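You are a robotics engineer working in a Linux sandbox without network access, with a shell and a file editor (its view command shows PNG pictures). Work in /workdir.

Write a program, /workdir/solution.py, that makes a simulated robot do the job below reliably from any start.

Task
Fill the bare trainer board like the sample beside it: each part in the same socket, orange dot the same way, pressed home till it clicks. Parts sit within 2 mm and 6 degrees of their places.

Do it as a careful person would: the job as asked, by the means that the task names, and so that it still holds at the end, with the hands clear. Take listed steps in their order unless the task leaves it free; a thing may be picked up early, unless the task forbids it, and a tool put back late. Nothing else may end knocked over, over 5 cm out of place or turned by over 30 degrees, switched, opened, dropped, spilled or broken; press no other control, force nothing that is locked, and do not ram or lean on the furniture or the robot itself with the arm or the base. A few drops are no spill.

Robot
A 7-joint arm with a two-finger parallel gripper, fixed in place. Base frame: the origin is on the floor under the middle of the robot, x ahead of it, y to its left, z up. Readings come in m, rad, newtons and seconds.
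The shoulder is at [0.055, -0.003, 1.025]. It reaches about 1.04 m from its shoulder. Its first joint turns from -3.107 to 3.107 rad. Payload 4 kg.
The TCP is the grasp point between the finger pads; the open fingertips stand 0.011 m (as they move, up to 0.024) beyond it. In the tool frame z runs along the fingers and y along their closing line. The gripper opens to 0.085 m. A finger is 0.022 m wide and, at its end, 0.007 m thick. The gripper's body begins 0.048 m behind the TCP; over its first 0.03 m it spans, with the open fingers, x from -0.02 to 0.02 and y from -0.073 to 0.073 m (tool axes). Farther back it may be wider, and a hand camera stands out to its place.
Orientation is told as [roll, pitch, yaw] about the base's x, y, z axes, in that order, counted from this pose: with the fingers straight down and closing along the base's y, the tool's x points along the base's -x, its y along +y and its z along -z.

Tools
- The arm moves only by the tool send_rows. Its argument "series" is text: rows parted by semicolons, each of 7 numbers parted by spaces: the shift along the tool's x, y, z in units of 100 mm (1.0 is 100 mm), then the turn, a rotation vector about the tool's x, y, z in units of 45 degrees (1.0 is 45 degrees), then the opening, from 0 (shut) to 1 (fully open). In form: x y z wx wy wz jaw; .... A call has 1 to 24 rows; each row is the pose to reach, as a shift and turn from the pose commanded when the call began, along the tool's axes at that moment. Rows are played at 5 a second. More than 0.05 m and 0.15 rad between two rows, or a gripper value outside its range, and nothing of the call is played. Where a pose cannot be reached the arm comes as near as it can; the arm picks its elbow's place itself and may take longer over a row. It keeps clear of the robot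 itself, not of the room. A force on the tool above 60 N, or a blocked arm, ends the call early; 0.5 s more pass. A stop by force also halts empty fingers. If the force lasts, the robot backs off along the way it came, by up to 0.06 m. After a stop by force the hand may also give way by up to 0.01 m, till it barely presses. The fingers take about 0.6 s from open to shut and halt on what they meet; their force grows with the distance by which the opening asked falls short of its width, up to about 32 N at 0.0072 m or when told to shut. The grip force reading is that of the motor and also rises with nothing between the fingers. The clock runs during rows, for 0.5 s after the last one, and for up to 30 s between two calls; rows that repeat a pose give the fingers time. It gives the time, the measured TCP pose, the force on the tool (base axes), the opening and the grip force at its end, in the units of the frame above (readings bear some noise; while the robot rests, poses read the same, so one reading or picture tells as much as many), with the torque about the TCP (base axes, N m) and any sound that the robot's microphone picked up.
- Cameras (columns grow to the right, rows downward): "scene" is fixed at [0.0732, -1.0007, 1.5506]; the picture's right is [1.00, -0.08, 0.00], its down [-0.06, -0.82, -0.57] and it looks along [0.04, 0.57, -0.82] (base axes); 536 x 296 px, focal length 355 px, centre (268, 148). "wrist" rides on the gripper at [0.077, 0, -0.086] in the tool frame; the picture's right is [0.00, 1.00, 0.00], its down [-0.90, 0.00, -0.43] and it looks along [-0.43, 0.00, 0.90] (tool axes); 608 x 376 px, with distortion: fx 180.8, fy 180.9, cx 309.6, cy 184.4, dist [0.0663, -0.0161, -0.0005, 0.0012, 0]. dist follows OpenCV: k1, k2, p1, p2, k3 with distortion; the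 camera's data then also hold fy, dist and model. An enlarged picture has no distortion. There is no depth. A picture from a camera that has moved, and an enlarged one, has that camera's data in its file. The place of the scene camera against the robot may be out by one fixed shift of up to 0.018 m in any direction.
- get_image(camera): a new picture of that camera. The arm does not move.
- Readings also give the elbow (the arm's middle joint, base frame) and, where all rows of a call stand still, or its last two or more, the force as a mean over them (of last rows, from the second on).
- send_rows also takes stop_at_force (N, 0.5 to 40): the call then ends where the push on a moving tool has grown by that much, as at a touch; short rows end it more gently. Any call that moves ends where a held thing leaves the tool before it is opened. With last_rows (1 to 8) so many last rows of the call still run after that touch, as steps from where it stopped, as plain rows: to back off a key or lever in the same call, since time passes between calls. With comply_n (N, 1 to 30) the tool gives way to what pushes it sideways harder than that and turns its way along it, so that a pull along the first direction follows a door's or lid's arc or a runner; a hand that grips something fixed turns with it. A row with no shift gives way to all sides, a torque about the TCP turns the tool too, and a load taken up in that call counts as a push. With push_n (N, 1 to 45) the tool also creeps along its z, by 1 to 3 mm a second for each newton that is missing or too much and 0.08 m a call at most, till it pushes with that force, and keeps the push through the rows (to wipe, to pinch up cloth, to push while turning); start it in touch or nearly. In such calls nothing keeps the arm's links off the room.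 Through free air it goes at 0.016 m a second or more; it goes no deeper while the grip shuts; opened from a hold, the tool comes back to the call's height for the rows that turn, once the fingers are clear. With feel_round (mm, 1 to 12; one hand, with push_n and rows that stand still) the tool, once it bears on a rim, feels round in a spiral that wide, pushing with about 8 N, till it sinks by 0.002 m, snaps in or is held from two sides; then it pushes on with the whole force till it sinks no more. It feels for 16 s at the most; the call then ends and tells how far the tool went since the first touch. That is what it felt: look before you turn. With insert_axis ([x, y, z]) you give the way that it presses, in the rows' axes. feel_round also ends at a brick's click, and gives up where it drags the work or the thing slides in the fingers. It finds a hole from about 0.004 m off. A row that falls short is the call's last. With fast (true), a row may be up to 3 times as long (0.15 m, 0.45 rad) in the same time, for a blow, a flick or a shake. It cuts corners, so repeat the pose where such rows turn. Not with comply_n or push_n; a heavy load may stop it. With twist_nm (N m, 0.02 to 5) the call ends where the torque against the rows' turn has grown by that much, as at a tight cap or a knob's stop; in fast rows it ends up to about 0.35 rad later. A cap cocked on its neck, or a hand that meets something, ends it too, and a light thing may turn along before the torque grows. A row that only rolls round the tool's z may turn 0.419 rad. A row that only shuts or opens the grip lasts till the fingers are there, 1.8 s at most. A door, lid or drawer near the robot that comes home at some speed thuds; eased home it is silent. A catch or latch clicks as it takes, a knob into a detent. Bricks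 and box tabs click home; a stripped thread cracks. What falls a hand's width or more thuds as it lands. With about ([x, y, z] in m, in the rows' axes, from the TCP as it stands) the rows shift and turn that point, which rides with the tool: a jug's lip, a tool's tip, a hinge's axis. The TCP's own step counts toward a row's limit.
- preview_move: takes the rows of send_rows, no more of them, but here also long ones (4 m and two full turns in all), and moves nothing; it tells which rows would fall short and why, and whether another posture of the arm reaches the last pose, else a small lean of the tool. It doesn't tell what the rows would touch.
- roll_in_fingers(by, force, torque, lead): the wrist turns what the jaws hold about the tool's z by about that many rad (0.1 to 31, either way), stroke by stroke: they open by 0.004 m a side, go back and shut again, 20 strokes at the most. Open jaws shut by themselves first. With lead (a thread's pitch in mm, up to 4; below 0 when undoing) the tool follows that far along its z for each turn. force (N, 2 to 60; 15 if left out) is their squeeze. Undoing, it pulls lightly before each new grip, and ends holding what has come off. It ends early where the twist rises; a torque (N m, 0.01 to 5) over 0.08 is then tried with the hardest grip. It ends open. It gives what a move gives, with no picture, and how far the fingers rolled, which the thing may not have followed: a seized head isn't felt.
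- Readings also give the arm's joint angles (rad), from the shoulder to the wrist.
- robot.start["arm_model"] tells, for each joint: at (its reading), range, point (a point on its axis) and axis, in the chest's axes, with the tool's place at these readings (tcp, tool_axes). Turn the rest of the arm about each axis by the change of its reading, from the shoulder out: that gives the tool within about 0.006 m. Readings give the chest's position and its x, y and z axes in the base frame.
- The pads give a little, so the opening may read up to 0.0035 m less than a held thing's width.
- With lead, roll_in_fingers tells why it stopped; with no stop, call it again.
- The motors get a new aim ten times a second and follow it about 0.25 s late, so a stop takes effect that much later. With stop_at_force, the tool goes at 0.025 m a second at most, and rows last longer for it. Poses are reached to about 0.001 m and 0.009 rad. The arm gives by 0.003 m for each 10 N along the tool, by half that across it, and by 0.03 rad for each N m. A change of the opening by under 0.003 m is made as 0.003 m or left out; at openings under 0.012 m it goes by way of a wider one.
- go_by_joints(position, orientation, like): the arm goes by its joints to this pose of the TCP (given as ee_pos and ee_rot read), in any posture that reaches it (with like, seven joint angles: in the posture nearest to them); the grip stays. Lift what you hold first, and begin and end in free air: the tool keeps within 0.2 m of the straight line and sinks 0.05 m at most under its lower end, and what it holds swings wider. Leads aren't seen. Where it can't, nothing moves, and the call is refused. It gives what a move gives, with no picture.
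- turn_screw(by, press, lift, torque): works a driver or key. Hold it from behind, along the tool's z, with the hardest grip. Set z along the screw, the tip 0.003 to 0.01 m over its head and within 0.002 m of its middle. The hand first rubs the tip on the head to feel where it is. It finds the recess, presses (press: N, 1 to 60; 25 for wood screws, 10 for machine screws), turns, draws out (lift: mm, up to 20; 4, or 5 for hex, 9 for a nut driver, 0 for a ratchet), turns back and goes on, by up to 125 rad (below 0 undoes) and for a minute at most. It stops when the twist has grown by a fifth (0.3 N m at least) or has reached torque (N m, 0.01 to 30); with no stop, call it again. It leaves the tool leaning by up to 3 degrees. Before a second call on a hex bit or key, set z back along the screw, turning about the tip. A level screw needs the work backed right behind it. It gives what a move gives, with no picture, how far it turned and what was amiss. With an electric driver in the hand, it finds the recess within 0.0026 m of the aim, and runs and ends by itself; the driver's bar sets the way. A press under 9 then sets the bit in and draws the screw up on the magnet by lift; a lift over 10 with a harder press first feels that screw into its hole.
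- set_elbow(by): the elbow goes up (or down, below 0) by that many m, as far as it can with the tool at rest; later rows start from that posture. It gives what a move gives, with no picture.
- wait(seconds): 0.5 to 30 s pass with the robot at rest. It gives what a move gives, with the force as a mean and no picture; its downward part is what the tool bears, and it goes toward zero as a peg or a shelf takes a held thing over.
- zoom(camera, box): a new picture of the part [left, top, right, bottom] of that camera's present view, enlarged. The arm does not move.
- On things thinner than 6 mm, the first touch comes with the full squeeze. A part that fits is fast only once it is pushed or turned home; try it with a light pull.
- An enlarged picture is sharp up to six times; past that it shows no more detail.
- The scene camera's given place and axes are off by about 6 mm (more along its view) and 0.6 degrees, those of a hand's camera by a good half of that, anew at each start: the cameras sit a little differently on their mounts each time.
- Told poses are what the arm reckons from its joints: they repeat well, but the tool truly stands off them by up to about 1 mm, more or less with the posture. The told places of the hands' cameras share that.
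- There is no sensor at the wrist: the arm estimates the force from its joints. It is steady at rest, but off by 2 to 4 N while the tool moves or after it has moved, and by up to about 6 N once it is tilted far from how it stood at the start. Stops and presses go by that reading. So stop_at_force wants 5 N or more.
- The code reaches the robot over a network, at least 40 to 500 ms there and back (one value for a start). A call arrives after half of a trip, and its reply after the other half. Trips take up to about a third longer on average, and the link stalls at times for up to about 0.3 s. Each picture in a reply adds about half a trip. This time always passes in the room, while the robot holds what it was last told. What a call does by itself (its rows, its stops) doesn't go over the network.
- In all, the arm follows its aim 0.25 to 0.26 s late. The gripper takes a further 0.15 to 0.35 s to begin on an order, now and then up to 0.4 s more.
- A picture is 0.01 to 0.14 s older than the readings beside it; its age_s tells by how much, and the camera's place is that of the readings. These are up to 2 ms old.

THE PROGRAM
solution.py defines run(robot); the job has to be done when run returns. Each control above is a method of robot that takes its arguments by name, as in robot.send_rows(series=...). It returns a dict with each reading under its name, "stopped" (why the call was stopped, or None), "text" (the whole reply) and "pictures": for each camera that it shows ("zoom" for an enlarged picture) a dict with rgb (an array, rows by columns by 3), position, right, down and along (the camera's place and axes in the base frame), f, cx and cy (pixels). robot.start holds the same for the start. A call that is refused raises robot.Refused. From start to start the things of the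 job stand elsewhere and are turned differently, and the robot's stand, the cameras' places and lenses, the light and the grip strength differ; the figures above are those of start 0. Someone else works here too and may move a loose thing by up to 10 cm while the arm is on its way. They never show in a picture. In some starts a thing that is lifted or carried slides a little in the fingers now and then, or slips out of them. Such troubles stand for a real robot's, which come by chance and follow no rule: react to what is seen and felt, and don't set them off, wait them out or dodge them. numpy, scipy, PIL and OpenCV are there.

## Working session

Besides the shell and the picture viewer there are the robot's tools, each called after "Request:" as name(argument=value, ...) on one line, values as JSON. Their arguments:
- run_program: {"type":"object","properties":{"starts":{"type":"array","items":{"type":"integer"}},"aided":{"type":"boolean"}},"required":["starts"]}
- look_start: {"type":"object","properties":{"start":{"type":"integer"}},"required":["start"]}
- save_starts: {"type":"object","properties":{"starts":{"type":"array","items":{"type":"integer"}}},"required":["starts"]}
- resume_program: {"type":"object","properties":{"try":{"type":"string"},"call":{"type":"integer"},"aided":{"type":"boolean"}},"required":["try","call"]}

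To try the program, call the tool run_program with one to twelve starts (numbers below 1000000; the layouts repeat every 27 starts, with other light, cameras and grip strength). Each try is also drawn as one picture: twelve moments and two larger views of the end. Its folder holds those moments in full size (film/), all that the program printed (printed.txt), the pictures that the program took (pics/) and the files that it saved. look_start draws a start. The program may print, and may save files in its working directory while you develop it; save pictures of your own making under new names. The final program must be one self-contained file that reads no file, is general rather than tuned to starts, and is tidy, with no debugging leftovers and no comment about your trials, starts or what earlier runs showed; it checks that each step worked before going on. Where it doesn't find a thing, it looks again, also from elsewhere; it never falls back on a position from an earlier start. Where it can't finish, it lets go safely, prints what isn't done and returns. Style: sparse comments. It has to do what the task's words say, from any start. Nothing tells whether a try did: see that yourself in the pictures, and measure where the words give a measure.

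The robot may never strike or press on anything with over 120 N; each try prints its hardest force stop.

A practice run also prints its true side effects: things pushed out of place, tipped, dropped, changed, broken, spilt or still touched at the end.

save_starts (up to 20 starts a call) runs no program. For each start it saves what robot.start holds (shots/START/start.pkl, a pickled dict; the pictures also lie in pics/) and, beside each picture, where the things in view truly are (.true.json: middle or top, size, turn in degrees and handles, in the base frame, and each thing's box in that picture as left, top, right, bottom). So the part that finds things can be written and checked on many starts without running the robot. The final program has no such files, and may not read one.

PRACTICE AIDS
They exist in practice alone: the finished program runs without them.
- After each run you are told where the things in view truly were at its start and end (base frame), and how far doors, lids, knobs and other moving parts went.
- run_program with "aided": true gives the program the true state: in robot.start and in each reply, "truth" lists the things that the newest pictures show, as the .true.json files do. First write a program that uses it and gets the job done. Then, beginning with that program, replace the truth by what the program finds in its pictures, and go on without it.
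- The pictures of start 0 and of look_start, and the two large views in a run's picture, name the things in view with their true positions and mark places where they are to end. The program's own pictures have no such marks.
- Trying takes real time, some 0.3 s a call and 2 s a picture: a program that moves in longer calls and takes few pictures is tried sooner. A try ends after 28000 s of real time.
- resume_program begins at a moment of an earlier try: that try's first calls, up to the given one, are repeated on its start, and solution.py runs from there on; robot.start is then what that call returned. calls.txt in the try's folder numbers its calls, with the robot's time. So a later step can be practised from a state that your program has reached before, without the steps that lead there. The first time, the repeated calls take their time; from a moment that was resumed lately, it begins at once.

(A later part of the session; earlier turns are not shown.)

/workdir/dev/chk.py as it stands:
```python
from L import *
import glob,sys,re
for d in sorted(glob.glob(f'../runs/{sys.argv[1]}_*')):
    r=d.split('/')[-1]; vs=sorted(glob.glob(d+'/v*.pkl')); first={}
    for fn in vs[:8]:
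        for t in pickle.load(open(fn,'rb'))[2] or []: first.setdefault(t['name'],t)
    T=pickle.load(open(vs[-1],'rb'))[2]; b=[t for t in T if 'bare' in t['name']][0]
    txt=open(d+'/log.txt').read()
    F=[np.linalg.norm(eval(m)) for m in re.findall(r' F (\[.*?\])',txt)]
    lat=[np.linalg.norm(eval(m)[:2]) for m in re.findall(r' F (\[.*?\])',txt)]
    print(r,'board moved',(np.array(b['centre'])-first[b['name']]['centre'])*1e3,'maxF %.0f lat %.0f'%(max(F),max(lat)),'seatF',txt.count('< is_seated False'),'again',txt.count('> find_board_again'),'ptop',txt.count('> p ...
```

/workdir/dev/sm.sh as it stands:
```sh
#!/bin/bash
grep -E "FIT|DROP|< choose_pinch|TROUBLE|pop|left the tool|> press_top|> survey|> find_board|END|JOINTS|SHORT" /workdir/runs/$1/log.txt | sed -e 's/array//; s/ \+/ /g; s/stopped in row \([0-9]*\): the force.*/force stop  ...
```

```bash
cd /workdir/dev; ./sm.sh 021_start45 200 | tail -80; python3 chk.py 021
```

```text
 56.0 > survey call 41
 423.2 END real 798 s, cpu 55, calls 244 clicks 6
021_start41 board moved [0. 0. 0.] maxF 24 lat 8 seatF 0 again 0 ptop 0 regrasp 0 [] ['clicks 10']
021_start42 board moved [0. 0. 0.] maxF 24 lat 10 seatF 0 again 0 ptop 0 regrasp 0 [] ['clicks 10']
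021_start43 board moved [0. 0. 0.] maxF 23 lat 9 seatF 0 again 0 ptop 0 regrasp 0 [] ['clicks 10']
021_start44 board moved [0. 0. 0.] maxF 26 lat 10 seatF 0 again 0 ptop 0 regrasp 0 [] ['clicks 10']/workdir/dev/chk.py:11: SyntaxWarning: invalid escape sequence '\d'
  print(r,'board moved',(np.array(b['centre'])-first[b['name']]['centre'])*1e3,'maxF %.0f lat %.0f'%(max(F),max(lat)),'seatF',txt.count('< is_seated False'),'again',txt.count('> find_board_again'),'ptop',txt.count('> press_top'),'regrasp',txt.count('> plan_rest'),re.findall('TROUBLE (.*)',txt),re.findall('clicks \d+',txt))
Traceback (most recent call last):
  File "/workdir/dev/chk.py", line 7, in <module>
    T=pickle.load(open(vs[-1],'rb'))[2]; b=[t for t in T if 'bare' in t['name']][0]
                                           ~~~~~~~~~~~~~~~~~~~~~~~~~~~~~~~~~~~~~^^^
IndexError: list index out of range
```

```bash
cd /workdir/dev; wc -l a_geo.py b_vis.py b2_stray.py c_hand.py d_job.py; cat d_job.py
```

```text
  242 a_geo.py
  290 b_vis.py
  136 b2_stray.py
  146 c_hand.py
  696 d_job.py
 1510 total


Grasp = namedtuple("Grasp", "cost way held width opening socket")
NO_GRASP = Grasp(np.inf, *[None] * 5)

MOST_TRIES = 14
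CLICK_TRAVEL = 0.8 * MM
CARRY = 0.040
CLEAR = 0.046
# Rounds of the search for parts: (radius, turn of the camera, shift of the grid).
SEARCHES = [(0.2, 0.0, 0.5), (0.36, 35 * DEG, 0.0), (0.55, -40 * DEG, 0.5)]
TILE = np.array([0.22, 0.28])
CLUTTER_HEIGHT = 0.014


def unrest(R):
    """How far a part that is turned like this is from standing, and from lying flat on any face."""
    return np.arccos(np.clip(R[2, 2], -1, 1)) + 0.3 * np.arccos(min(1.0, np.abs(R[2]).max()))


def best_lean(held, limit):
    """The lean of the tool that brings a held part nearest to upright, and how the part is then turned."""
    leans = np.arange(LEAN_BACK, limit + 0.5 * DEG, DEG)
    return min(((lean, upright(0.0, lean) @ held) for lean in leans), key=lambda option: unrest(option[1]))


class Job:
    def __init__(self, robot):
        self.robot = robot
        self.hand = Hand(robot)
        self.bench = USUAL_BENCH
        self.board = self.sample = None
        self.layout = []
        self.empty = list(range(len(SOCKETS)))
        self.parts = []
        self.places = []
        self.fixtures = np.zeros((0, 3))
        self.lost = []
        self.hemmed_in = []
        self.held = self.rest = None
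        self.tries = Counter()

    # Looking

    def facing(self, point):
        return heading(point - self.hand.shoulder) + np.pi

    def in_range(self, point):
        """The nearest place that the camera can be brought over."""
        out = at_height(point - self.hand.shoulder, 0.0)
        return point + out * (np.clip(np.linalg.norm(out), 0.35, 0.88) / np.linalg.norm(out) - 1)

    def rise(self):
        lack = self.bench + CLEAR + TIP - self.hand.pose.p[2]
        if lack > 2 * MM:
            self.hand.go(self.hand.pose.shifted(UP * lack))
        self.hand.straighten()

    def look_at(self, area, size, height, grain, yaw):
        self.rise()
        self.hand.move(self.hand.viewpoint(area.p, yaw, height))
        return self.hand.look(rectangle(area, size), grain) if grain else self.hand.look()

    def green_boards(self):
        """Guesses at the boards' poses, from one look after another."""
        scene = View([self.robot.start["pictures"]["scene"]])
        z = self.bench + BOARD_TOP
        middle = scene.onto(scene.camera.p + scene.camera.R[:, 2], z)
        spots = [pose.p for pose in find_green_boards(scene, middle, 1.4, z)][:2]
        ahead = heading((spots + [middle])[0] - self.hand.shoulder)
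        spots += [at_height(self.hand.shoulder, z) + turn_z(ahead + a * DEG) @ [0.56, 0, 0] for a in (0, -30, 30)]
        if self.board is not None:
            spots.insert(0, at_height(self.board.p, z))
        for spot in spots:
            view = self.look_at(level(spot), None, 0.33, None, self.facing(spot))
            for pose in find_green_boards(view, spot, 0.8, z)[:3]:
                yield pose.shifted(UP * (SOCKET_TOP - BOARD_TOP))

    def outline_in(self, view, guess):
        found = find_green_boards(view, guess.p, 0.3, self.bench + BOARD_TOP)
        return found[0].shifted(UP * (SOCKET_TOP - BOARD_TOP)) if found else guess

    def square_to(self, board):
        """The tool's yaw that is square to the board and nearest to the middle of the wrist's range."""
        return min(board.yaw + np.array([90, -90]) * DEG, key=lambda yaw: abs(wrap(yaw - self.facing(board.p))))

    # Setting up

    def find_board(self):
        if not any(self.calibrate(guess) for guess in self.green_boards()):
            raise Trouble("the bare board was not found")

    def calibrate(self, guess):
        """Find the bare board's pose and the camera's mount; tells whether this is the bare board."""
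        sightings, yaw = [], self.square_to(guess)
        for turned in (-90, 0, 90):
            view = self.look_at(guess, BOARD_SIZE + 0.012, 0.17, 0.3 * MM, yaw + turned * DEG)
            if sightings:
                locks = [lock_on_holes(view, guess, SOCKETS, 0.016, np.arange(-1, 1.1, 0.5) * DEG,
                                       np.arange(0.97, 1.031, 0.01))]
            else:
                locks = [lock_on_holes(view, self.outline_in(view, guess) @ level([0, 0, 0], flip), SOCKETS, 0.009,
                                       np.arange(-2.5, 2.6, 0.5) * DEG, np.arange(0.92, 1.081, 0.01))
                         for flip in (0, np.pi)]
            pose, score = max(locks, key=lambda lock: lock[1])
            pose, holes, bearings = fit_board(view, pose, SOCKETS, np.repeat([0.005, 0.02], 3))
            if score < 0.1 or len(holes) < 100:
                return False
            guess = guess if sightings else level(pose.p, pose.yaw)
            sightings.append((view.told, holes, bearings))
        fix, board, wobble = solve_mount(sightings, guess)
        if wobble > 1.2 * MM:
            return False
        self.hand.fix, self.board = fix, board
        self.touch_board(sightings[0][0])
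        return True

    def touch_board(self, camera):
        """Turning about the vertical leaves the height open, so feel the top of the longest socket."""
        hand = self.hand
        top = self.board(socket_centre(max(SOCKETS, key=lambda socket: socket.pins)))
        touch = Pose(top + UP * TIP, upright(self.square_to(self.board) + np.pi / 2))
        hand.go(touch.shifted(UP * 0.04), 0.0)
        hand.go(touch.shifted(UP * 0.02))
        if not hand.move(touch.shifted(-UP * 0.02), stride=0.0018, stop_at_force=6):
            raise Trouble("the board was not felt where it was seen")
        error = UP * (hand.look().tool.p[2] - touch.p[2])
        self.board = self.board.shifted(error)
        self.bench = self.board.p[2] - SOCKET_TOP
        hand.fix[:3] += camera.R.T @ error

    def study_sample(self):
        for guess in self.green_boards():
            if np.linalg.norm(guess.p - self.board.p) < 0.06:
                continue
            for turned in (0, 40, -40):
                view = self.look_at(guess.shifted(UP * 0.005), BOARD_SIZE + 0.012, 0.18, 0.2 * MM,
                                    self.square_to(guess) + turned * DEG)
                found = read_sample(view, self.outline_in(view, guess))
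                if found:
                    self.sample, self.layout = found
                    return
        raise Trouble("the sample could not be read")

    def note_fixtures(self):
        """Learn what lies round the work area, so that none of it is later taken for a fallen part."""
        points = [rectangle(self.sample.shifted(UP * 0.01), BOARD_SIZE + 0.02, 5 * MM)]
        for centre in self.cover(self.board.p, 0.11):
            view = self.look_at(level(centre, self.facing(centre)), 0.36, 0.36, 0.8 * MM, self.facing(centre))
            points.append(self.clutter(view, centre, 0.34, self.parts))
        points = np.vstack(points)
        self.fixtures = points[~covers(self.board, BOARD_SIZE + 0.025, points)]

    # Finding parts

    def wanted(self):
        return Counter(self.layout[i].kind for i in self.empty)

    def missing(self):
        return self.wanted() - Counter(part.kind for part in self.parts)

    def seat(self, socket):
        return Part(self.layout[socket].face, self.board @ self.layout[socket].pose)

    def filled(self):
        return [socket for socket in range(len(self.layout)) if socket not in self.empty]

    def known_parts(self):
        return self.parts + self.hemmed_in + [self.seat(socket) for socket in self.filled()]

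    def scan(self, view, centre, size):
        """Note the upright parts that a view shows on the bench."""
        boards = [self.board, self.sample]
        faces = {self.layout[i].kind: self.layout[i].face for i in self.empty}.values()
        seated = np.array([board(part.dot) for board in boards for part in self.layout])
        found = []
        for dot in find_dots(view, level(at_height(centre, self.bench + 0.0125)), size):
            if any(covers(board, BOARD_SIZE, dot) for board in boards):
                continue
            if np.linalg.norm(view.onto(seated, dot[2]) - dot, axis=1).min() < 4 * MM:
                continue
            part = recognise(view, dot, faces, self.bench)
            if part is not None:
                found.append(part)
                self.parts = [p for p in self.parts if np.linalg.norm(p.pose.p - part.pose.p) > 0.012] + [part]
                self.places.append(part.pose.p)
                self.fixtures = self.fixtures[~covers(part.pose, body_size(part.kind)[:2] + 0.024, self.fixtures)]
        return found

    def survey(self):
        """Search the bench tile by tile, first on the side away from the sample."""
        away = self.board.p - self.sample.p
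        start = at_height(self.board.p + 0.16 * away / np.linalg.norm(away), self.bench + 0.01)
        for radius, turned, shift in SEARCHES:
            grid = level(start, self.square_to(self.board) + turned)
            spots = [grid([*(np.array(cell) - 3 + shift) * TILE, 0.0]) for cell in np.ndindex(7, 7)]
            spots = [spot for spot in spots if np.linalg.norm(spot - start) < radius]
            spots = [self.in_range(spot) for spot in spots if np.linalg.norm(self.in_range(spot) - spot) < 0.1]
            while spots and self.missing():
                spot = spots.pop(int(np.argmin([np.linalg.norm(s - self.hand.pose.p) for s in spots])))
                self.scan(self.look_at(Pose(spot, grid.R), TILE + 0.02, 0.27, 0.42 * MM, grid.yaw), spot, 0.42)
            if self.parts:
                return

    def locate(self, part):
        """Look again where a part lay, then all round that place: (the part, what lies round it)."""
        self.parts.remove(part)
        spot = part.pose.p
        for size, height, grain, turned in ((0.09, 0.16, 0.3 * MM, 0.0), (0.25, 0.26, 0.42 * MM, 40 * DEG)):
            yaw = self.facing(spot) + turned
            view = self.look_at(level(spot, yaw), size, height, grain, yaw)
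            found = [p for p in self.scan(view, spot, 1.5 * size) if p.kind == part.kind]
            if found:
                part = min(found, key=lambda p: np.linalg.norm(p.pose.p - spot))
                return part, self.clutter(view, part.pose.p, 0.12, [part])
        self.lost.append(part)
        raise Trouble(f"the {part.kind.name} is no longer where it was")

    def clutter(self, view, centre, size, parts):
        """Points on whatever lies on the bench besides these parts."""
        plan, mask = find_clutter(view, at_height(centre, self.bench), size, [self.board, self.sample])
        for part in parts:
            erase(plan, mask, view, part, 3 * MM)
        return plan.points(3 * np.argwhere(mask[::3, ::3])[:, ::-1]) + UP * CLUTTER_HEIGHT

    def evidence(self, face, spot, size, height, grain):
        """Look at a place from four sides."""
        spot, found = at_height(spot, self.bench + 0.015), []
        outward = -turn_z(self.facing(spot))[:, 0]
        for side, out in ((90, 1), (90, -1), (-90, -1), (-90, 1)):
            tool = Pose(spot + 0.07 * out * outward + UP * height, upright(self.facing(spot) + side * DEG))
            self.rise()
            self.hand.move(self.hand.leaned(tool), 0.0)
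            view = self.hand.look(rectangle(level(spot), size), grain)
            found.append(Evidence(view, spot, size + 0.025, face, self.board, self.known_parts(), self.fixtures))
        return found

    def cover(self, first, spacing):
        """Places from which to see the board and everywhere that parts have lain, the nearest first."""
        tiles = [first]
        for point in np.vstack([rectangle(self.board, BOARD_SIZE), *self.places]):
            if min(np.linalg.norm((point - tile)[:2]) for tile in tiles) > spacing:
                tiles.append(point)
        return sorted(tiles, key=lambda tile: np.linalg.norm(tile - first))

    def hunt(self, lost):
        """Find a part that may lie any way up, first round where it was lost, then all over the work area."""
        for tile in self.cover(lost.centre, 0.08):
            for spot in likely_spots(self.evidence(lost.face, tile, 0.17, 0.15, 0.45 * MM), tile, 0.08, self.bench):
                close = self.evidence(lost.face, spot, 0.075, 0.08, 0.3 * MM)
                for spot in likely_spots(close, spot, 0.016, self.bench)[:1]:
                    part = fit_stray(close, lost, spot, self.bench)
                    if np.mean([e.for_outline(part) for e in close]) > 0.17:
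                        return part
        return None

    # Taking parts

    def obstacles(self, own=None):
        """Points on the boards and on the known parts."""
        points = [rectangle(self.board.shifted(UP * (BOARD_TOP - SOCKET_TOP)), BOARD_SIZE, 3 * MM),
                  rectangle(self.sample.shifted(UP * 0.01), BOARD_SIZE + 0.01, 5 * MM)]
        points += [socket_top(self.board, SOCKETS[socket], 3 * MM) for socket in self.empty]
        points += [rectangle(part.pose @ level(-UP * depth * MM), body_size(part.kind)[:2], 3 * MM)
                   for part in self.known_parts() if part is not own for depth in (0, part.kind.height)]
        return np.vstack(points)

    def tool_for(self, part, quarter, width, offset, lean):
        """The tool's pose at which the fingers hold a part, their lowest corner just above its pins."""
        yaw = part.pose.yaw + quarter * np.pi / 2
        R = upright(yaw, lean)
        corner = FINGER_WIDTH / 2 * np.sin(lean)
        tip = part.pose.p + (offset + corner) * upright(yaw)[:, 0] + UP * (corner + 1 * MM - body_size(part.kind)[2])
        return Pose(tip - fingertip(width) * R[:, 2], R)

    def choose_grasp(self, part, obstacles):
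        """The best way to take a part: clear of its neighbours, within reach and fit for its socket."""
        hand, kind = self.hand, part.kind
        socket = next(i for i in self.empty if self.layout[i].kind == kind)
        options = []
        for quarter in range(4):
            width = (kind.width if quarter % 2 else kind.length) * MM
            lean = next((a for a in np.arange(0, 50, 2) * DEG
                         if hand.reaches(self.tool_for(part, quarter, width, 0.0, a).shifted(UP * CLEAR))), None)
            if lean is None:
                continue
            along, across = ((obstacles - part.pose.p) @ upright(part.pose.yaw + quarter * np.pi / 2))[:, :2].T
            for offset in np.array([0, -4, 4, -8, 8]) * MM:
                tool = self.tool_for(part, quarter, width, offset, lean)
                if abs(hand.roll(tool)) > ROLL_LIMIT:
                    continue
                held = tool.inverse() @ part.pose
                direct = lean <= 30 * DEG and hand.can((self.seat(socket).pose @ held.inverse()).shifted(UP * 0.03))
                for play in (5 * MM, 2.5 * MM):
                    room = np.maximum(np.abs(along - offset) - FINGER_WIDTH / 2 - 0.008 * np.tan(lean),
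< truncated lines 302-389 >
...       if dot is not None:
            self.shift_held(dot - self.in_hand().dot)

    def shift_held(self, step):
        self.held.pose = self.held.pose.shifted(self.hand.pose.R.T @ step)

    # Putting parts down

    def free_spots(self, own):
        """Bare places between the board and where parts have lain, and the things round them."""
        ground = Delaunay(np.vstack([rectangle(self.board, BOARD_SIZE), *self.places])[:, :2])
        centre = at_height(np.mean([*self.places, own.centre], axis=0), self.bench)
        yaw = self.facing(centre)
        view = self.look_at(level(centre, yaw), 0.3, 0.3, 0.9 * MM, yaw)
        things = np.vstack([self.clutter(view, centre, 0.3, [own]), self.obstacles(own)])
        spots = rectangle(level(centre, yaw), 0.22, 0.012)
        room = np.minimum(cKDTree(things[:, :2]).query(spots[:, :2])[0], 0.05)
        far = np.maximum(np.linalg.norm((spots - self.hand.shoulder)[:, :2], axis=1) - 0.6, 0.0)
        cost = 0.5 * far - room + 0.03 * np.linalg.norm(spots - own.centre, axis=1)
        cost += ground.find_simplex(spots[:, :2]) < 0
        return [(cost[i], spots[i]) for i in np.argsort(cost)[:24]], things

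    def plan_rest(self, part, grasp):
        """The tool's pose at which the part can be put on a bare place, as near to upright as the hand can lean."""
        spots, things = self.free_spots(part)
        fingers = rectangle(level(UP * fingertip(grasp.width)), FINGER_WIDTH)
        solid = np.vstack([grasp.held(outline(part.kind)), fingers])
        options = []
        for limit in (LEAN_FORWARD, 45 * DEG, 30 * DEG):
            lean, ends = best_lean(grasp.held.R, limit)
            # A lean across the arm's plane keeps the wrist from straightening.
            for (cost, spot), side in product(spots, np.array([-70, -50, 50, 70]) * DEG):
                R = upright(self.facing(spot) + side, lean)
                middle = R @ Part(part.face, grasp.held).centre
                tool = Pose(spot - at_height(middle, (solid @ R[2]).min()), R)
                if self.hand.can(tool.shifted(UP * CLEAR)):
                    room = hand_clearance(tool, 0.0, grasp.width + 0.012, things)
                    options.append((cost / 0.005 + unrest(ends) / (10 * DEG) + max(0.0, 6 - room / MM), tool))
        if not options:
            raise Trouble(f"there is no place to put the {part.kind.name} down")
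        return min(options, key=lambda option: option[0])[1]

    def set_down(self, tool):
        hand = self.hand
        swing = np.linalg.norm(self.held.pose(outline(self.held.kind))[:, ::2], axis=1).max()
        height = max(self.bench + CARRY + swing, hand.pose.p[2])
        hand.go(Pose(at_height(hand.pose.p, height), hand.pose.R), 0.0)
        hand.go(Pose(at_height(tool.p, height), tool.R), stride=0.02)
        hand.go(tool.shifted(UP * 0.014))
        hand.move(tool.shifted(-UP * 0.002), stride=0.002, stop_at_force=6)
        part = self.let_go(0.012)
        if part.pose.tilt < 2 * DEG:
            self.parts.append(Part(part.face, level(at_height(part.pose.p, self.bench + part.kind.height * MM),
                                                    part.pose.yaw)))
        else:
            self.lost.append(part)

    def let_go(self, wider):
        part, self.held, self.hand.loaded = self.in_hand(), None, False
        self.hand.grip(max(self.hand.gap, 0.01) + wider)
        return part

    # Fitting parts

    def track_board(self, view, guess, socket, reach, turns):
        """Update the board's pose on the holes in view; tells whether this socket is seen bare."""
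        sockets = [SOCKETS[i] for i in self.empty]
        lock = lock_on_holes(view, guess, sockets, reach, turns, [1.0])[0]

        def support(board):
            seats = [Part(self.layout[i].face, board @ self.layout[i].pose) for i in self.filled()]
            dots = sum(find_own_dot(view, seat, PITCH / 2) is not None for seat in seats)
            holes = len(sight_holes(view, board, sockets, 0.8 * MM)[0])
            return 5 * dots + holes - 2 * np.linalg.norm(board.p - guess.p) / PITCH

        # A row of holes fits nearly as well whole pitches off.
        pitches = round(reach / PITCH)
        board = max((lock @ level([0.0, n * PITCH, 0.0]) for n in range(-pitches, pitches + 1)), key=support)
        board = fit_board(view, board, sockets, np.array([2e-3, 2e-3, 1e-6, 1e-6, 1e-6, 2e-3]))[0]
        if board is None or len(sight_holes(view, board, [SOCKETS[socket]], 0.5 * MM)[0]) < 1.5 * SOCKETS[socket].pins:
            return False
        self.board = board
        return True

    def find_board_again(self, socket):
        yaw = self.square_to(self.board)
        guess = self.outline_in(self.look_at(self.board, None, 0.3, None, yaw), self.board)
        guess = level(guess.p, min(guess.yaw + np.array([0, np.pi]), key=lambda a: abs(wrap(a - self.board.yaw))))
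        view = self.look_at(guess, BOARD_SIZE + 0.012, 0.18, 0.2 * MM, self.square_to(guess))
        return self.track_board(view, guess, socket, 0.008, np.arange(-3, 3.1, 0.5) * DEG)

    def has_clicked(self):
        """Whether one more part has clicked home; lifting it would take the board along."""
        return self.hand.latched > len(self.filled())

    def goal(self, socket):
        return self.seat(socket).pose @ self.held.pose.inverse()

    def approach(self, socket):
        """Bring the held part over its socket, stopping short of it to see that it is bare."""
        hand, over = self.hand, UP * (CARRY + PIN - SOCKET_TOP)
        ahead = at_height(self.goal(socket).R[:, 0], 0.0)
        ahead /= np.linalg.norm(ahead)
        short = ahead * np.ptp(self.seat(socket).pose(outline(self.held.kind)) @ ahead)
        hand.go(self.goal(socket).shifted(over - short), stride=0.02)
        view = hand.look(rectangle(self.board @ level(socket_centre(SOCKETS[socket])), 0.07), 0.25 * MM)
        if not (self.track_board(view, self.board, socket, 0.003, [0.0]) or self.find_board_again(socket)):
            raise Trouble(f"the socket of the {self.held.kind.name} is not clear")
        hand.go(self.goal(socket).shifted(over), stride=0.02)

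    def enter(self, socket):
        """Lower the pins into the socket. An early touch tells that the part has slid down in the fingers."""
        hand = self.hand
        for _ in range(4):
            hand.go(self.goal(socket).shifted(UP * 0.008))
            self.follow()
            goal = self.goal(socket)
            hand.go(goal.shifted(UP * 0.005))
            hand.go(goal.shifted(-UP * 0.0015), stride=0.002)
            early = hand.measured.p[2] - goal.p[2] - CLICK_TRAVEL
            if early < 0.9 * MM or self.has_clicked():
                return
            sight = self.in_hand().dot - (hand.pose @ CAMERA_MOUNT).p
            self.shift_held(sight * early / -sight[2])
        raise Trouble(f"the {self.held.kind.name} does not enter its socket")

    def press(self, limit):
        """Push straight down till there is a click, the force is at its limit or the fingers slide."""
        hand = self.hand
        latched, start = hand.latched, Pose(at_height(hand.pose.p, hand.measured.p[2]), hand.pose.R)
        for depth in np.arange(9, 31, 3) * MM:
            deeper = start.shifted(-UP * depth)
            hand.rows(hand.path(deeper, 0.002) + [deeper] * 2, pressing=True)
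            slid = start.p[2] - hand.measured.p[2] > 0.003
            if hand.latched > latched or hand.stopped or hand.force[2] > limit or slid:
                break
        # A little of the push stays on, so that the hand never draws the part out again.
        hand.move(Pose(at_height(start.p, hand.measured.p[2] - 0.003), start.R), stride=0.004, pressing=True)

    def insert(self, socket):
        self.approach(socket)
        self.enter(socket)
        if not self.has_clicked():
            self.press(28.0)
        part = self.let_go(0.007)
        self.lost.append(part)
        self.hand.go(self.hand.pose.shifted(UP * 0.035))
        if not (self.is_seated(socket) or self.has_clicked()):
            raise Trouble(f"the {part.kind.name} is not in its socket")
        self.lost.remove(part)
        self.accept(socket)

    def accept(self, socket):
        clicked = self.has_clicked()
        self.empty.remove(socket)
        self.tries[self.layout[socket].kind] = 0
        if not clicked:
            self.press_top(socket)

    def press_top(self, socket):
        """Press a part home with the shut fingertips."""
        hand = self.hand
        goal = Pose(self.seat(socket).pose.p + UP * TIP, upright(self.square_to(self.board)))
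        self.rise()
        hand.go(goal.shifted(UP * 0.025), 0.0)
        hand.grip(0.0)
        hand.go(goal.shifted(UP * 0.006))
        hand.move(goal.shifted(-UP * 0.002), stride=0.002)
        self.press(38.0)
        hand.go(goal.shifted(UP * 0.03))

    def is_seated(self, socket):
        """Whether the part's dot is seen in its place, from here or else from another side."""
        seat = self.seat(socket)
        view = self.hand.look(seat.pose(outline(seat.kind, 0.006)), 0.1 * MM)
        for side in (60, -60, None):
            if find_own_dot(view, seat, 1.5 * MM) is not None:
                return True
            if side:
                view = self.look_at(level(seat.dot), 0.03, 0.14, 0.15 * MM, self.facing(seat.dot) + side * DEG)
        return False

    # The whole job

    def fit(self, part):
        self.tries[part.kind] += 1
        part, clutter = self.locate(part)
        grasp = self.choose_grasp(part, np.vstack([self.obstacles(part), clutter]))
        if grasp is NO_GRASP:
            raise Trouble(f"the {part.kind.name} is out of reach")
        rest = self.plan_rest(part, grasp) if grasp.socket is None else None
        self.pick(part, grasp)
        if rest is None:
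            self.insert(grasp.socket)
        else:
            self.set_down(rest)

    def retrieve(self, lost):
        """Find a fallen part and, unless it stands on the bench, put it there nearer to upright."""
        self.tries[lost.kind] += 1
        part = self.hunt(lost)
        self.lost.remove(lost)
        if part is None:
            self.tries[lost.kind] += MOST_TRIES // 2
            raise Trouble(f"the {lost.kind.name} was not found")
        if part.pose.tilt < 12 * DEG and part.pose.p[2] < self.bench + (part.kind.height + 3) * MM:
            self.parts.append(part)
            return
        for socket in self.empty:
            seat = self.seat(socket)
            if seat.kind == part.kind and np.linalg.norm(seat.centre - part.centre) < 6 * MM:
                if self.has_clicked() or self.is_seated(socket):
                    self.accept(socket)
                    return
        grasp = self.choose_pinch(part)
        if grasp is NO_GRASP:
            self.hemmed_in.append(part)
            raise Trouble(f"the fingers cannot get at the {part.kind.name}")
        self.lost.append(part)
        rest = self.plan_rest(part, grasp)
        self.hover(part, grasp)
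        self.close_on(part, grasp, grasp.width - 0.008)
        self.lost.remove(part)
        self.set_down(rest)

    def free_hand(self):
        """Put back a part that is still held, or note where it is left."""
        if self.held is None:
            return
        if not self.hand.loaded:
            self.lost.append(Part(self.held.face, self.hand.slipped_at @ self.held.pose))
            self.held = None
        elif self.has_clicked() and covers(self.board, BOARD_SIZE, self.hand.pose.p):
            self.lost.append(self.let_go(0.007))
        else:
            self.set_down(self.rest)

    def open_kinds(self):
        return [kind for kind in self.wanted() if self.tries[kind] < MOST_TRIES]

    def step(self):
        """Deal with a fallen part first, then with the part that is easiest to take, then search."""
        self.lost = [part for part in self.lost if part.kind in self.wanted()]
        parts = [part for part in self.parts if part.kind in self.open_kinds()]
        lost = [part for part in self.lost if part.kind in self.missing()
                and self.tries[part.kind] < (MOST_TRIES // 2 if parts else MOST_TRIES)]
        if lost:
            self.retrieve(lost[-1])
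        elif parts:
            self.fit(min(parts, key=lambda p: self.choose_grasp(p, self.obstacles(p)).cost + self.tries[p.kind]))
        elif self.hemmed_in:
            self.tries[self.hemmed_in[0].kind] += 2
            self.lost.append(self.hemmed_in.pop(0))
        else:
            self.survey()
            if not any(part.kind in self.open_kinds() for part in self.parts):
                self.tries.update(self.open_kinds() * 3)
                self.lost = [Part(self.layout[socket].face, self.board) for socket in self.empty]

    def fill(self):
        for _ in range(MOST_TRIES * len(SOCKETS)):
            try:
                self.free_hand()
                if not self.open_kinds():
                    return
                self.step()
            except (Trouble, self.robot.Refused) as trouble:
                print("Trying again:", trouble)

    def inspect(self):
        """Look over the filled sockets, and press on their parts while a click is still owed."""
        view = self.look_at(self.board, BOARD_SIZE + 0.012, 0.18, 0.2 * MM, self.square_to(self.board))
        for socket in self.filled():
            if find_own_dot(view, self.seat(socket), 1.5 * MM) is None and not self.is_seated(socket):
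                self.empty.append(socket)
        for socket in self.filled():
            if self.hand.latched < len(self.filled()):
                self.press_top(socket)

    def withdraw(self):
        """Let go of what is still held, on the bench if that can be done, and lift the hand clear."""
        try:
            self.free_hand()
        except (Trouble, self.robot.Refused):
            self.let_go(0.012)
        self.hand.move(self.hand.leaned(Pose(at_height(self.hand.pose.p, self.bench + 0.16), self.hand.pose.R)))

    def attempt(self, stage):
        for _ in range(3):
            try:
                stage()
                return True
            except (Trouble, self.robot.Refused) as trouble:
                print("Trying again:", trouble)
        return False

    def report(self):
        if not self.layout:
            print("Not done: no part was fitted.")
        elif self.empty:
            print("Not done: not in place:", ", ".join(self.layout[socket].kind.name for socket in self.empty))
        elif self.hand.latched < len(SOCKETS):
            print("Not done: all parts are in place, but not every one was heard to click.")
        else:
            print("Done: all parts are in place and have clicked home.")


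def run(robot):
    job = Job(robot)
    for stage in (job.find_board, job.study_sample, job.survey, job.note_fixtures, job.fill, job.inspect, job.fill):
        if not job.attempt(stage):
            break
    job.attempt(job.withdraw)
    job.report()
```

```bash
cd /workdir/dev; sed -n 298,392p d_job.py; cat sm.sh; ls ../runs/021_start45 | head -30; tail -40 ../runs/021_start45/printed.txt
```

```text
                            + 5 * (not direct) + 3 * max(0.0, 2.5 - room / MM) + 2 * self.tries[kind, quarter])
                    options.append(Grasp(cost, quarter, held, width, width + 2 * play, socket if direct else None))
        return min(options, key=lambda grasp: grasp.cost, default=NO_GRASP)

    def pinches(self, part):
        """The tool's turns that close on two opposite faces of a part, whichever way up it lies."""
        for axis, width in enumerate(np.array([part.kind.width, part.kind.length, part.kind.height]) * MM):
            for sign in (1, -1):
                line = sign * part.pose.R[:, axis]
                leans = [a for a in np.array([-25, -12, 0, 15, 30, 45]) * DEG if abs(line[2]) < 0.75
                         and self.hand.can(Pose(part.centre + UP * 0.07, upright(heading(line) - np.pi / 2, a)))]
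                for lean in [a for a in leans if a <= 0] or leans[:1]:
                    yield (axis, sign), width, lean, upright(heading(line) - np.pi / 2, lean)

    def choose_pinch(self, part):
        """The best way to take a part that has fallen: with a good bite, and so that it can be turned up."""
        ground = rectangle(level(at_height(part.centre, self.bench)), 0.1, 3 * MM)
        points = np.vstack([self.obstacles(), self.fixtures, ground])
        points = points[np.linalg.norm(points - part.centre, axis=1) < 0.14]
        inner, options = part.pose(filling(part.kind, 7)), []
        for way, width, lean, R in self.pinches(part):
            span = np.ptp(part.pose(outline(part.kind)) @ R[:, 1])
            rest = unrest(best_lean(R.T @ part.pose.R, LEAN_FORWARD)[1])
            for offset, play in product(np.array([0, -3, 3, -6, 6, -10, 10]) * MM, np.array([5, 3, 1.8]) * MM):
                opening = min(span + 2 * play, FULL_OPENING)
                deepest = Pose(part.centre + offset * R[:, 0] + (3 * MM - fingertip(width)) * R[:, 2], R)
                tool = next((tool for tool in (deepest.shifted(UP * lift * MM) for lift in range(14))
                             if hand_clearance(tool, width, opening, points) > 1.2 * MM), None)
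                if tool is None:
                    continue
                x, _, z = tool.inverse()(inner).T
                share = np.mean((np.abs(x) < FINGER_WIDTH / 2) & (z < fingertip(width)))
                bite = share * body_size(part.kind).prod() / width / MM ** 2
                cost = (max(0.0, 60 - bite) / 5 + rest / (15 * DEG) + (span - width) / (2 * MM) + abs(lean) / (25 * DEG)
                        + abs(offset) / (5 * MM) + (5 - play / MM) + (0.5, 0.0, 3.0)[way[0]]
                        + 3 * self.tries[part.kind, way])
                if bite > 12:
                    options.append(Grasp(cost, way, tool.inverse() @ part.pose, width, opening, None))
        return min(options, key=lambda grasp: grasp.cost, default=NO_GRASP)

    def hover(self, part, grasp):
        tool = part.pose @ grasp.held.inverse()
        self.rise()
        self.hand.go(Pose(at_height(tool.p, self.bench + CLEAR + TIP), tool.R), grasp.opening)
        return tool

    def aim(self, part):
        """Take a close look at an upright part from just above it."""
        view = self.hand.look(part.pose(outline(part.kind, 0.008)), 0.1 * MM)
        dot = find_own_dot(view, part, 5 * MM)
        if dot is not None:
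            part.pose = part.face.search(view, dot, part.pose.yaw + np.arange(-6, 7, 2) * DEG)[1]
        if part.face.likeness(view, part.pose) < 0.2:
            raise Trouble(f"the {part.kind.name} has moved")

    def close_on(self, part, grasp, squeeze):
        hand, tool = self.hand, part.pose @ grasp.held.inverse()
        self.tries[part.kind, grasp.way] += 1
        hand.go(tool.shifted(UP * 0.016))
        hand.go(tool, stride=0.003, stop_at_force=10)
        hand.grip(squeeze)
        if not grasp.width - 4.5 * MM < hand.gap < grasp.opening - 3 * MM:
            hand.grip(grasp.opening)
            raise Trouble(f"the fingers did not close on the {part.kind.name}")
        self.tries[part.kind, grasp.way] -= 1
        self.held, self.rest, hand.loaded = Part(part.face, grasp.held), tool, True

    def pick(self, part, grasp):
        hand = self.hand
        hand.go(self.hover(part, grasp).shifted(UP * 0.022))
        self.aim(part)
        self.close_on(part, grasp, 0.0)
        self.parts.remove(part)
        self.follow(part.pose.p[2])
        hand.go(hand.pose.shifted(UP * CARRY))

    def in_hand(self):
        return Part(self.held.face, self.hand.pose @ self.held.pose)

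    def follow(self, top=None):
        """See where the part's dot sits in the fingers now; top is the part's height, if that is known."""
        view = self.hand.look(self.in_hand().pose(outline(self.held.kind, 0.006)), 0.1 * MM)
        if top is not None:
            self.shift_held(UP * (top - self.in_hand().pose.p[2]))
        dot = find_own_dot(view, self.in_hand(), 8 * MM)
        if dot is not None:
            self.shift_held(dot - self.in_hand().dot)

    def shift_held(self, step):
        self.held.pose = self.held.pose.shifted(self.hand.pose.R.T @ step)

    # Putting parts down

    def free_spots(self, own):
        """Bare places between the board and where parts have lain, and the things round them."""
#!/bin/bash
grep -E "FIT|DROP|< choose_pinch|TROUBLE|pop|left the tool|> press_top|> survey|> find_board|END|JOINTS|SHORT" /workdir/runs/$1/log.txt | sed -e 's/array//; s/ \+/ /g; s/stopped in row \([0-9]*\): the force.*/force stop row \1/; s/sNone //' | cut -c1-${2:-165}
calls.txt
film
film.png
job.pkl
log.txt
pics
printed.txt
solution.py
v001.pkl
v002.pkl
v003.pkl
v004.pkl
v005.pkl
v006.pkl
v007.pkl
v008.pkl
v009.pkl
v010.pkl
v011.pkl
v012.pkl
v013.pkl
v014.pkl
v015.pkl
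v016.pkl
v017.pkl
v018.pkl
v019.pkl
v020.pkl
v021.pkl
v022.pkl
Traceback (most recent call last):
  File "solution.py", line 1392, in fit
    self.pick(part, grasp)
    ~~~~~~~~~^^^^^^^^^^^^^
  File "solution.py", line 1536, in g
    try: r = f(self, *a, **k)
             ~^^^^^^^^^^^^^^^
  File "solution.py", line 1188, in pick
    self.parts.remove(part)
    ~~~~~~~~~~~~~~~~~^^^^^^
ValueError: list.remove(x): x not in list
```

```bash
cd /workdir/dev; tail -70 ../runs/021_start45/log.txt | cut -c1-220
```

```text
 340.6      F [0.8, 0.2, 5.0] [ 460.7 -400.6  806.7] 0.0176 26.9
 340.6    > press 28 call 201
 342.9      F [-2.2, 3.2, 16.4] [ 460.7 -400.5  806.5] 0.0176 26.8
 344.6      ** send_rows 203 snap None [-6.3, 3.6, 20.2] 0.0176
 344.6      F [-6.3, 3.6, 20.2] [ 460.5 -400.5  805.6] 0.0176 27.0
 346.2      F [-3.1, 0.2, 8.3] [ 460.5 -400.5  805.6] 0.0176 26.6
 346.2    letgo joints [-0.7, 0.85, 0.17, 1.37, -0.16, 0.93, 0.12] tool P([ 460.5 -400.5  805.6] y135.1 t179.8)
 350.3    > is_seated 9 call 206
 350.3      V47 2 tool P([ 460.7 -400.8  837.6] y135.1 t179.8) 
 350.3    < is_seated True
 350.3  > locate black@P([ 507.9 -224.7  771.6] y-119.5 t0.0) call 208
 353.9    V48 1 tool P([ 465.7 -203.4  844.9] y153.1 t179.9) 
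 353.9  < locate [black@P([ 507.9 -224.8  771.6] y-119.8 t0.0), arr(99, 3)]
 353.9  > pick black@P([ 507.9 -224.8  771.6] y-119.8 t0.0) G(c0.0 q3 open28.0 s7 heldP([ 0.   0.  16.3] y-90.0 t180.0)) call 210
 358.1    V49 1 tool P([ 507.7 -224.3  809.7] y150.4 t179.8) 
 358.1    > close_on black@P([ 507.9 -224.8  771.6] y-119.8 t0.0) G(c0.0 q3 open28.0 s7 heldP([ 0.   0.  16.3] y-90.0 t180.0)) 0 call 213
 364.6    V50 1 tool P([ 508.5 -225.1  788. ] y150.4 t179.8) black carr in tool [ 0.  1. 22.] yaw 90 tilt 0
 366.7  > insert 7 call 218
 374.6    V51 1 tool P([ 436.5 -476.3  827.6] y-44.9 t179.8) black carr in tool [-0.9 -0.2 21.6] yaw 90 tilt 0
 374.6    > track_board V51 P([ 408.2 -418.6  781.8] y45.1 t0.0) 7 0.003 [0] call 221
 374.6    < track_board True
 378.4    > enter 7 call 222
 379.8      V52 1 tool P([ 416.6 -455.1  814.4] y-45.4 t179.9) black carr in tool [-1.  -0.3 22.4] yaw 90 tilt 0
 383.7      F [1.2, 0.7, 4.4] [ 416.5 -455.5  807.5] 0.0176 26.4
 383.7    > press 28 call 226
 385.9      F [-0.3, 3.1, 16.0] [ 416.4 -455.5  807.2] 0.0176 26.6
 387.6      ** send_rows 228 snap None [-2.9, 5.8, 21.0] 0.0176
 387.6      F [-2.9, 5.8, 21.0] [ 416.3 -455.3  806.6] 0.0176 26.2
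 389.3      F [-0.3, 1.7, 7.6] [ 416.4 -455.3  806.6] 0.0176 26.6
 389.3    letgo joints [-0.48, 1.01, 0.89, 1.34, -0.8, 1.16, -2.48] tool P([ 416.4 -455.3  806.6] y-44.9 t179.9)
 393.4    > is_seated 7 call 231
 393.4      V53 1 tool P([ 416.1 -454.9  838.7] y-44.9 t180.0) 
 393.4    < is_seated True
 393.4  > locate digit@P([559.4 -98.9 773.1] y-94.7 t0.0) call 232
 396.4    ELBOW [-0.469, 0.965, 0.915, 1.314, -0.766, 1.222, -2.503] -> [-0.733, 0.834, 0.339, 1.3, -0.288, 1.052, -2.815] [ 416.3 -455.5  839.3] [0. 0. 0.]
 404.9    V54 1 tool P([511.2 -88.6 846.5] y168.6 t179.9) 
 404.9  < locate [digit@P([559.4 -99.  773.1] y-94.5 t0.0), arr(757, 3)]
 404.9  > pick digit@P([559.4 -99.  773.1] y-94.5 t0.0) G(c36.9 q1 open22.7 s1 heldP([ 8.  0. 15.] y90.0 t180.0)) call 236
 407.9    ELBOW [-0.606, 0.691, -0.639, 1.735, 0.511, 0.888, -0.452] -> [-0.45, 0.628, -0.382, 1.742, 0.302, 0.829, -0.269] [511.1 -88.7 846.4] [0. 0. 0.]
 416.7    V55 1 tool P([567.5 -98.9 810. ] y-4.2 t179.9) 
 416.7    > close_on digit@P([559.3 -99.  773.1] y-94.5 t0.0) G(c36.9 q1 open22.7 s1 heldP([ 8.  0. 15.] y90.0 t180.0)) 0 call 241
 423.2  ! pick ValueError('list.remove(x): x not in list')
 423.2  Traceback (most recent call last):
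  File "solution.py", line 1584, in run
    try: _run(_Robot(robot))
         ~~~~^^^^^^^^^^^^^^^
  File "solution.py", line 1511, in run
    if not job.attempt(stage):
           ~~~~~~~~~~~^^^^^^^
  File "solution.py", line 1491, in attempt
    stage()
    ~~~~~^^
  File "solution.py", line 1466, in fill
    self.step()
    ~~~~~~~~~^^
  File "solution.py", line 1450, in step
    self.fit(min(parts, key=lambda p: self.choose_grasp(p, self.obstacles(p)).cost + self.tries[p.kind]))
    ~~~~~~~~^^^^^^^^^^^^^^^^^^^^^^^^^^^^^^^^^^^^^^^^^^^^^^^^^^^^^^^^^^^^^^^^^^^^^^^^^^^^^^^^^^^^^^^^^^^^^
  File "solution.py", line 1392, in fit
    self.pick(part, grasp)
    ~~~~~~~~~^^^^^^^^^^^^^
  File "solution.py", line 1536, in g
    try: r = f(self, *a, **k)
             ~^^^^^^^^^^^^^^^
  File "solution.py", line 1188, in pick
    self.parts.remove(part)
    ~~~~~~~~~~~~~~~~~^^^^^^
ValueError: list.remove(x): x not in list

 423.2  END real 798 s, cpu 55, calls 244 clicks 6
```

```bash
cd /workdir/dev; cat L.py; cat t16.py; grep -nE "> (survey|scan|locate)|< (survey|scan|locate)" ../runs/021_start45/log.txt | cut -c1-300; ls ../runs/021_start45/pics | tail -8; ls ../runs/021_start45/film
```

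```text
from core import *
import pickle
np.set_printoptions(precision=2,suppress=True,linewidth=170)
def V(run,n):
    p,fix,truth=pickle.load(open(f'/workdir/runs/{run}/v{n:03d}.pkl','rb')); v=View(p,fix); v.truth=truth; return v
def J(run):
    d=pickle.load(open(f'/workdir/runs/{run}/job.pkl','rb'))
    for k in ('board','sample'): d[k]=d[k] and Pose(*d[k])
    return d
def sheet(ims,cols,out='/tmp/m.png',scale=1):
    h=max(i.shape[0] for i in ims); w=max(i.shape[1] for i in ims); rows=-(-len(ims)//cols)
    S=np.zeros((rows*h,cols*w,3),np.uint8)
    for k,i in enumerate(ims): S[k//cols*h:k//cols*h+i.shape[0],k%cols*w:k%cols*w+i.shape[1]]=np.clip(i,0,255)
    cv2.imwrite(out,cv2.resize(S[...,::-1],None,fx=scale,fy=scale,interpolation=cv2.INTER_AREA))
import re
def layout(run):
    txt=open(f'/workdir/runs/{run}/log.txt').read(); j=J(run)
    n=int(re.findall(r'V(\d+)',txt[txt.index('> study_sample'):txt.index('> survey')])[-1]); v=V(run,n)
    return read_sample(v,j['sample'])[1]
def kind_of(name):
    for k in KINDS:
        if k.name.split()[0] in name and 'dead' not in name and 'wire' not in name: return k
def draw(e,part):
    im=np.ascontiguousarray(np.clip(e.plan.rgb,0,255).astype(np.uint8)); ev=np.repeat(((e.body+1)*127)[...,None],3,-1).astype(np.uint8); ev[...,0]=np.maximum(ev[...,0],(e.dot.clip(0,1)*255).astype(np.uint8))
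    P=e.pixels(part.pose(body(part.kind)))
    for I in (im,ev):
        cv2.polylines(I,[cv2.convexHull(P.astype(np.int32))],True,(0,255,255),1); cv2.polylines(I,[P[[0,3,9,6]].astype(np.int32)],True,(255,0,255),1)
        cv2.circle(I,tuple(int(x) for x in e.pixels(part.dot)),2,(0,0,255),-1)
    return im[::-1],ev[::-1]
import json,glob,sys,cv2,numpy as np,os
r,t0,t1=sys.argv[1],float(sys.argv[2]),float(sys.argv[3]); os.chdir('/workdir/runs/'+r)
calls=[l.split() for l in open('calls.txt')]
z=[c for c in calls if c[-1] in('zoom','get_image')]
fs=sorted(glob.glob('pics/*.json'))[-len(z):]
ims=[]
for c,f in zip(z,fs):
    if t0<=float(c[1])<=t1:
        im=cv2.resize(cv2.imread(f[:-4]+'png'),(304,188),interpolation=cv2.INTER_AREA); cv2.putText(im,'%s %ss'%tuple(c[:2]),(3,14),0,0.5,(0,255,255),1); ims.append(im)
ims=ims[::int(sys.argv[4]) if len(sys.argv)>4 else 1]
cols=5; ims+=[ims[0]*0]*(-len(ims)%cols)
cv2.imwrite('/tmp/m.png',np.vstack([np.hstack(ims[i:i+cols]) for i in range(0,len(ims),cols)]))
14:  56.0  > survey call 41
24: 132.2  > locate switc@P([ 334.7 -357.3  773.1] y-79.3 t0.0) call 84
26: 138.9  < locate [switc@P([ 334.9 -357.3  773.1] y-79.0 t0.0), arr(1303, 3)]
47: 178.1  > locate purpl@P([ 466.2 -316.2  771.6] y-145.0 t0.0) call 107
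49: 180.6  < locate [purpl@P([ 466.5 -316.8  771.6] y-145.0 t0.0), arr(973, 3)]
70: 226.8  > locate digit@P([ 505.5 -366.8  773.1] y-34.0 t0.0) call 135
72: 229.2  < locate [digit@P([ 506.5 -366.9  773.1] y-34.0 t0.0), arr(1164, 3)]
93: 266.3  > locate lamp @P([ 632.2 -355.7  773.1] y149.8 t0.0) call 158
95: 269.7  < locate [lamp @P([ 632.6 -355.7  773.1] y149.8 t0.0), []]
116: 307.8  > locate white@P([ 666.8 -255.9  771.6] y39.5 t0.0) call 181
118: 311.7  < locate [white@P([ 667.  -255.9  771.6] y39.5 t0.0), []]
139: 350.3  > locate black@P([ 507.9 -224.7  771.6] y-119.5 t0.0) call 208
141: 353.9  < locate [black@P([ 507.9 -224.8  771.6] y-119.8 t0.0), arr(99, 3)]
162: 393.4  > locate digit@P([559.4 -98.9 773.1] y-94.7 t0.0) call 232
165: 404.9  < locate [digit@P([559.4 -99.  773.1] y-94.5 t0.0), arr(757, 3)]
258_zoom.json
258_zoom.png
267_zoom.json
267_zoom.png
271_zoom.json
271_zoom.png
277_zoom.json
277_zoom.png
00_0s.png
01_18s.png
02_46s.png
03_65s.png
04_102s.png
05_135s.png
06_163s.png
07_212s.png
08_248s.png
09_293s.png
10_372s.png
11_423s.png
```

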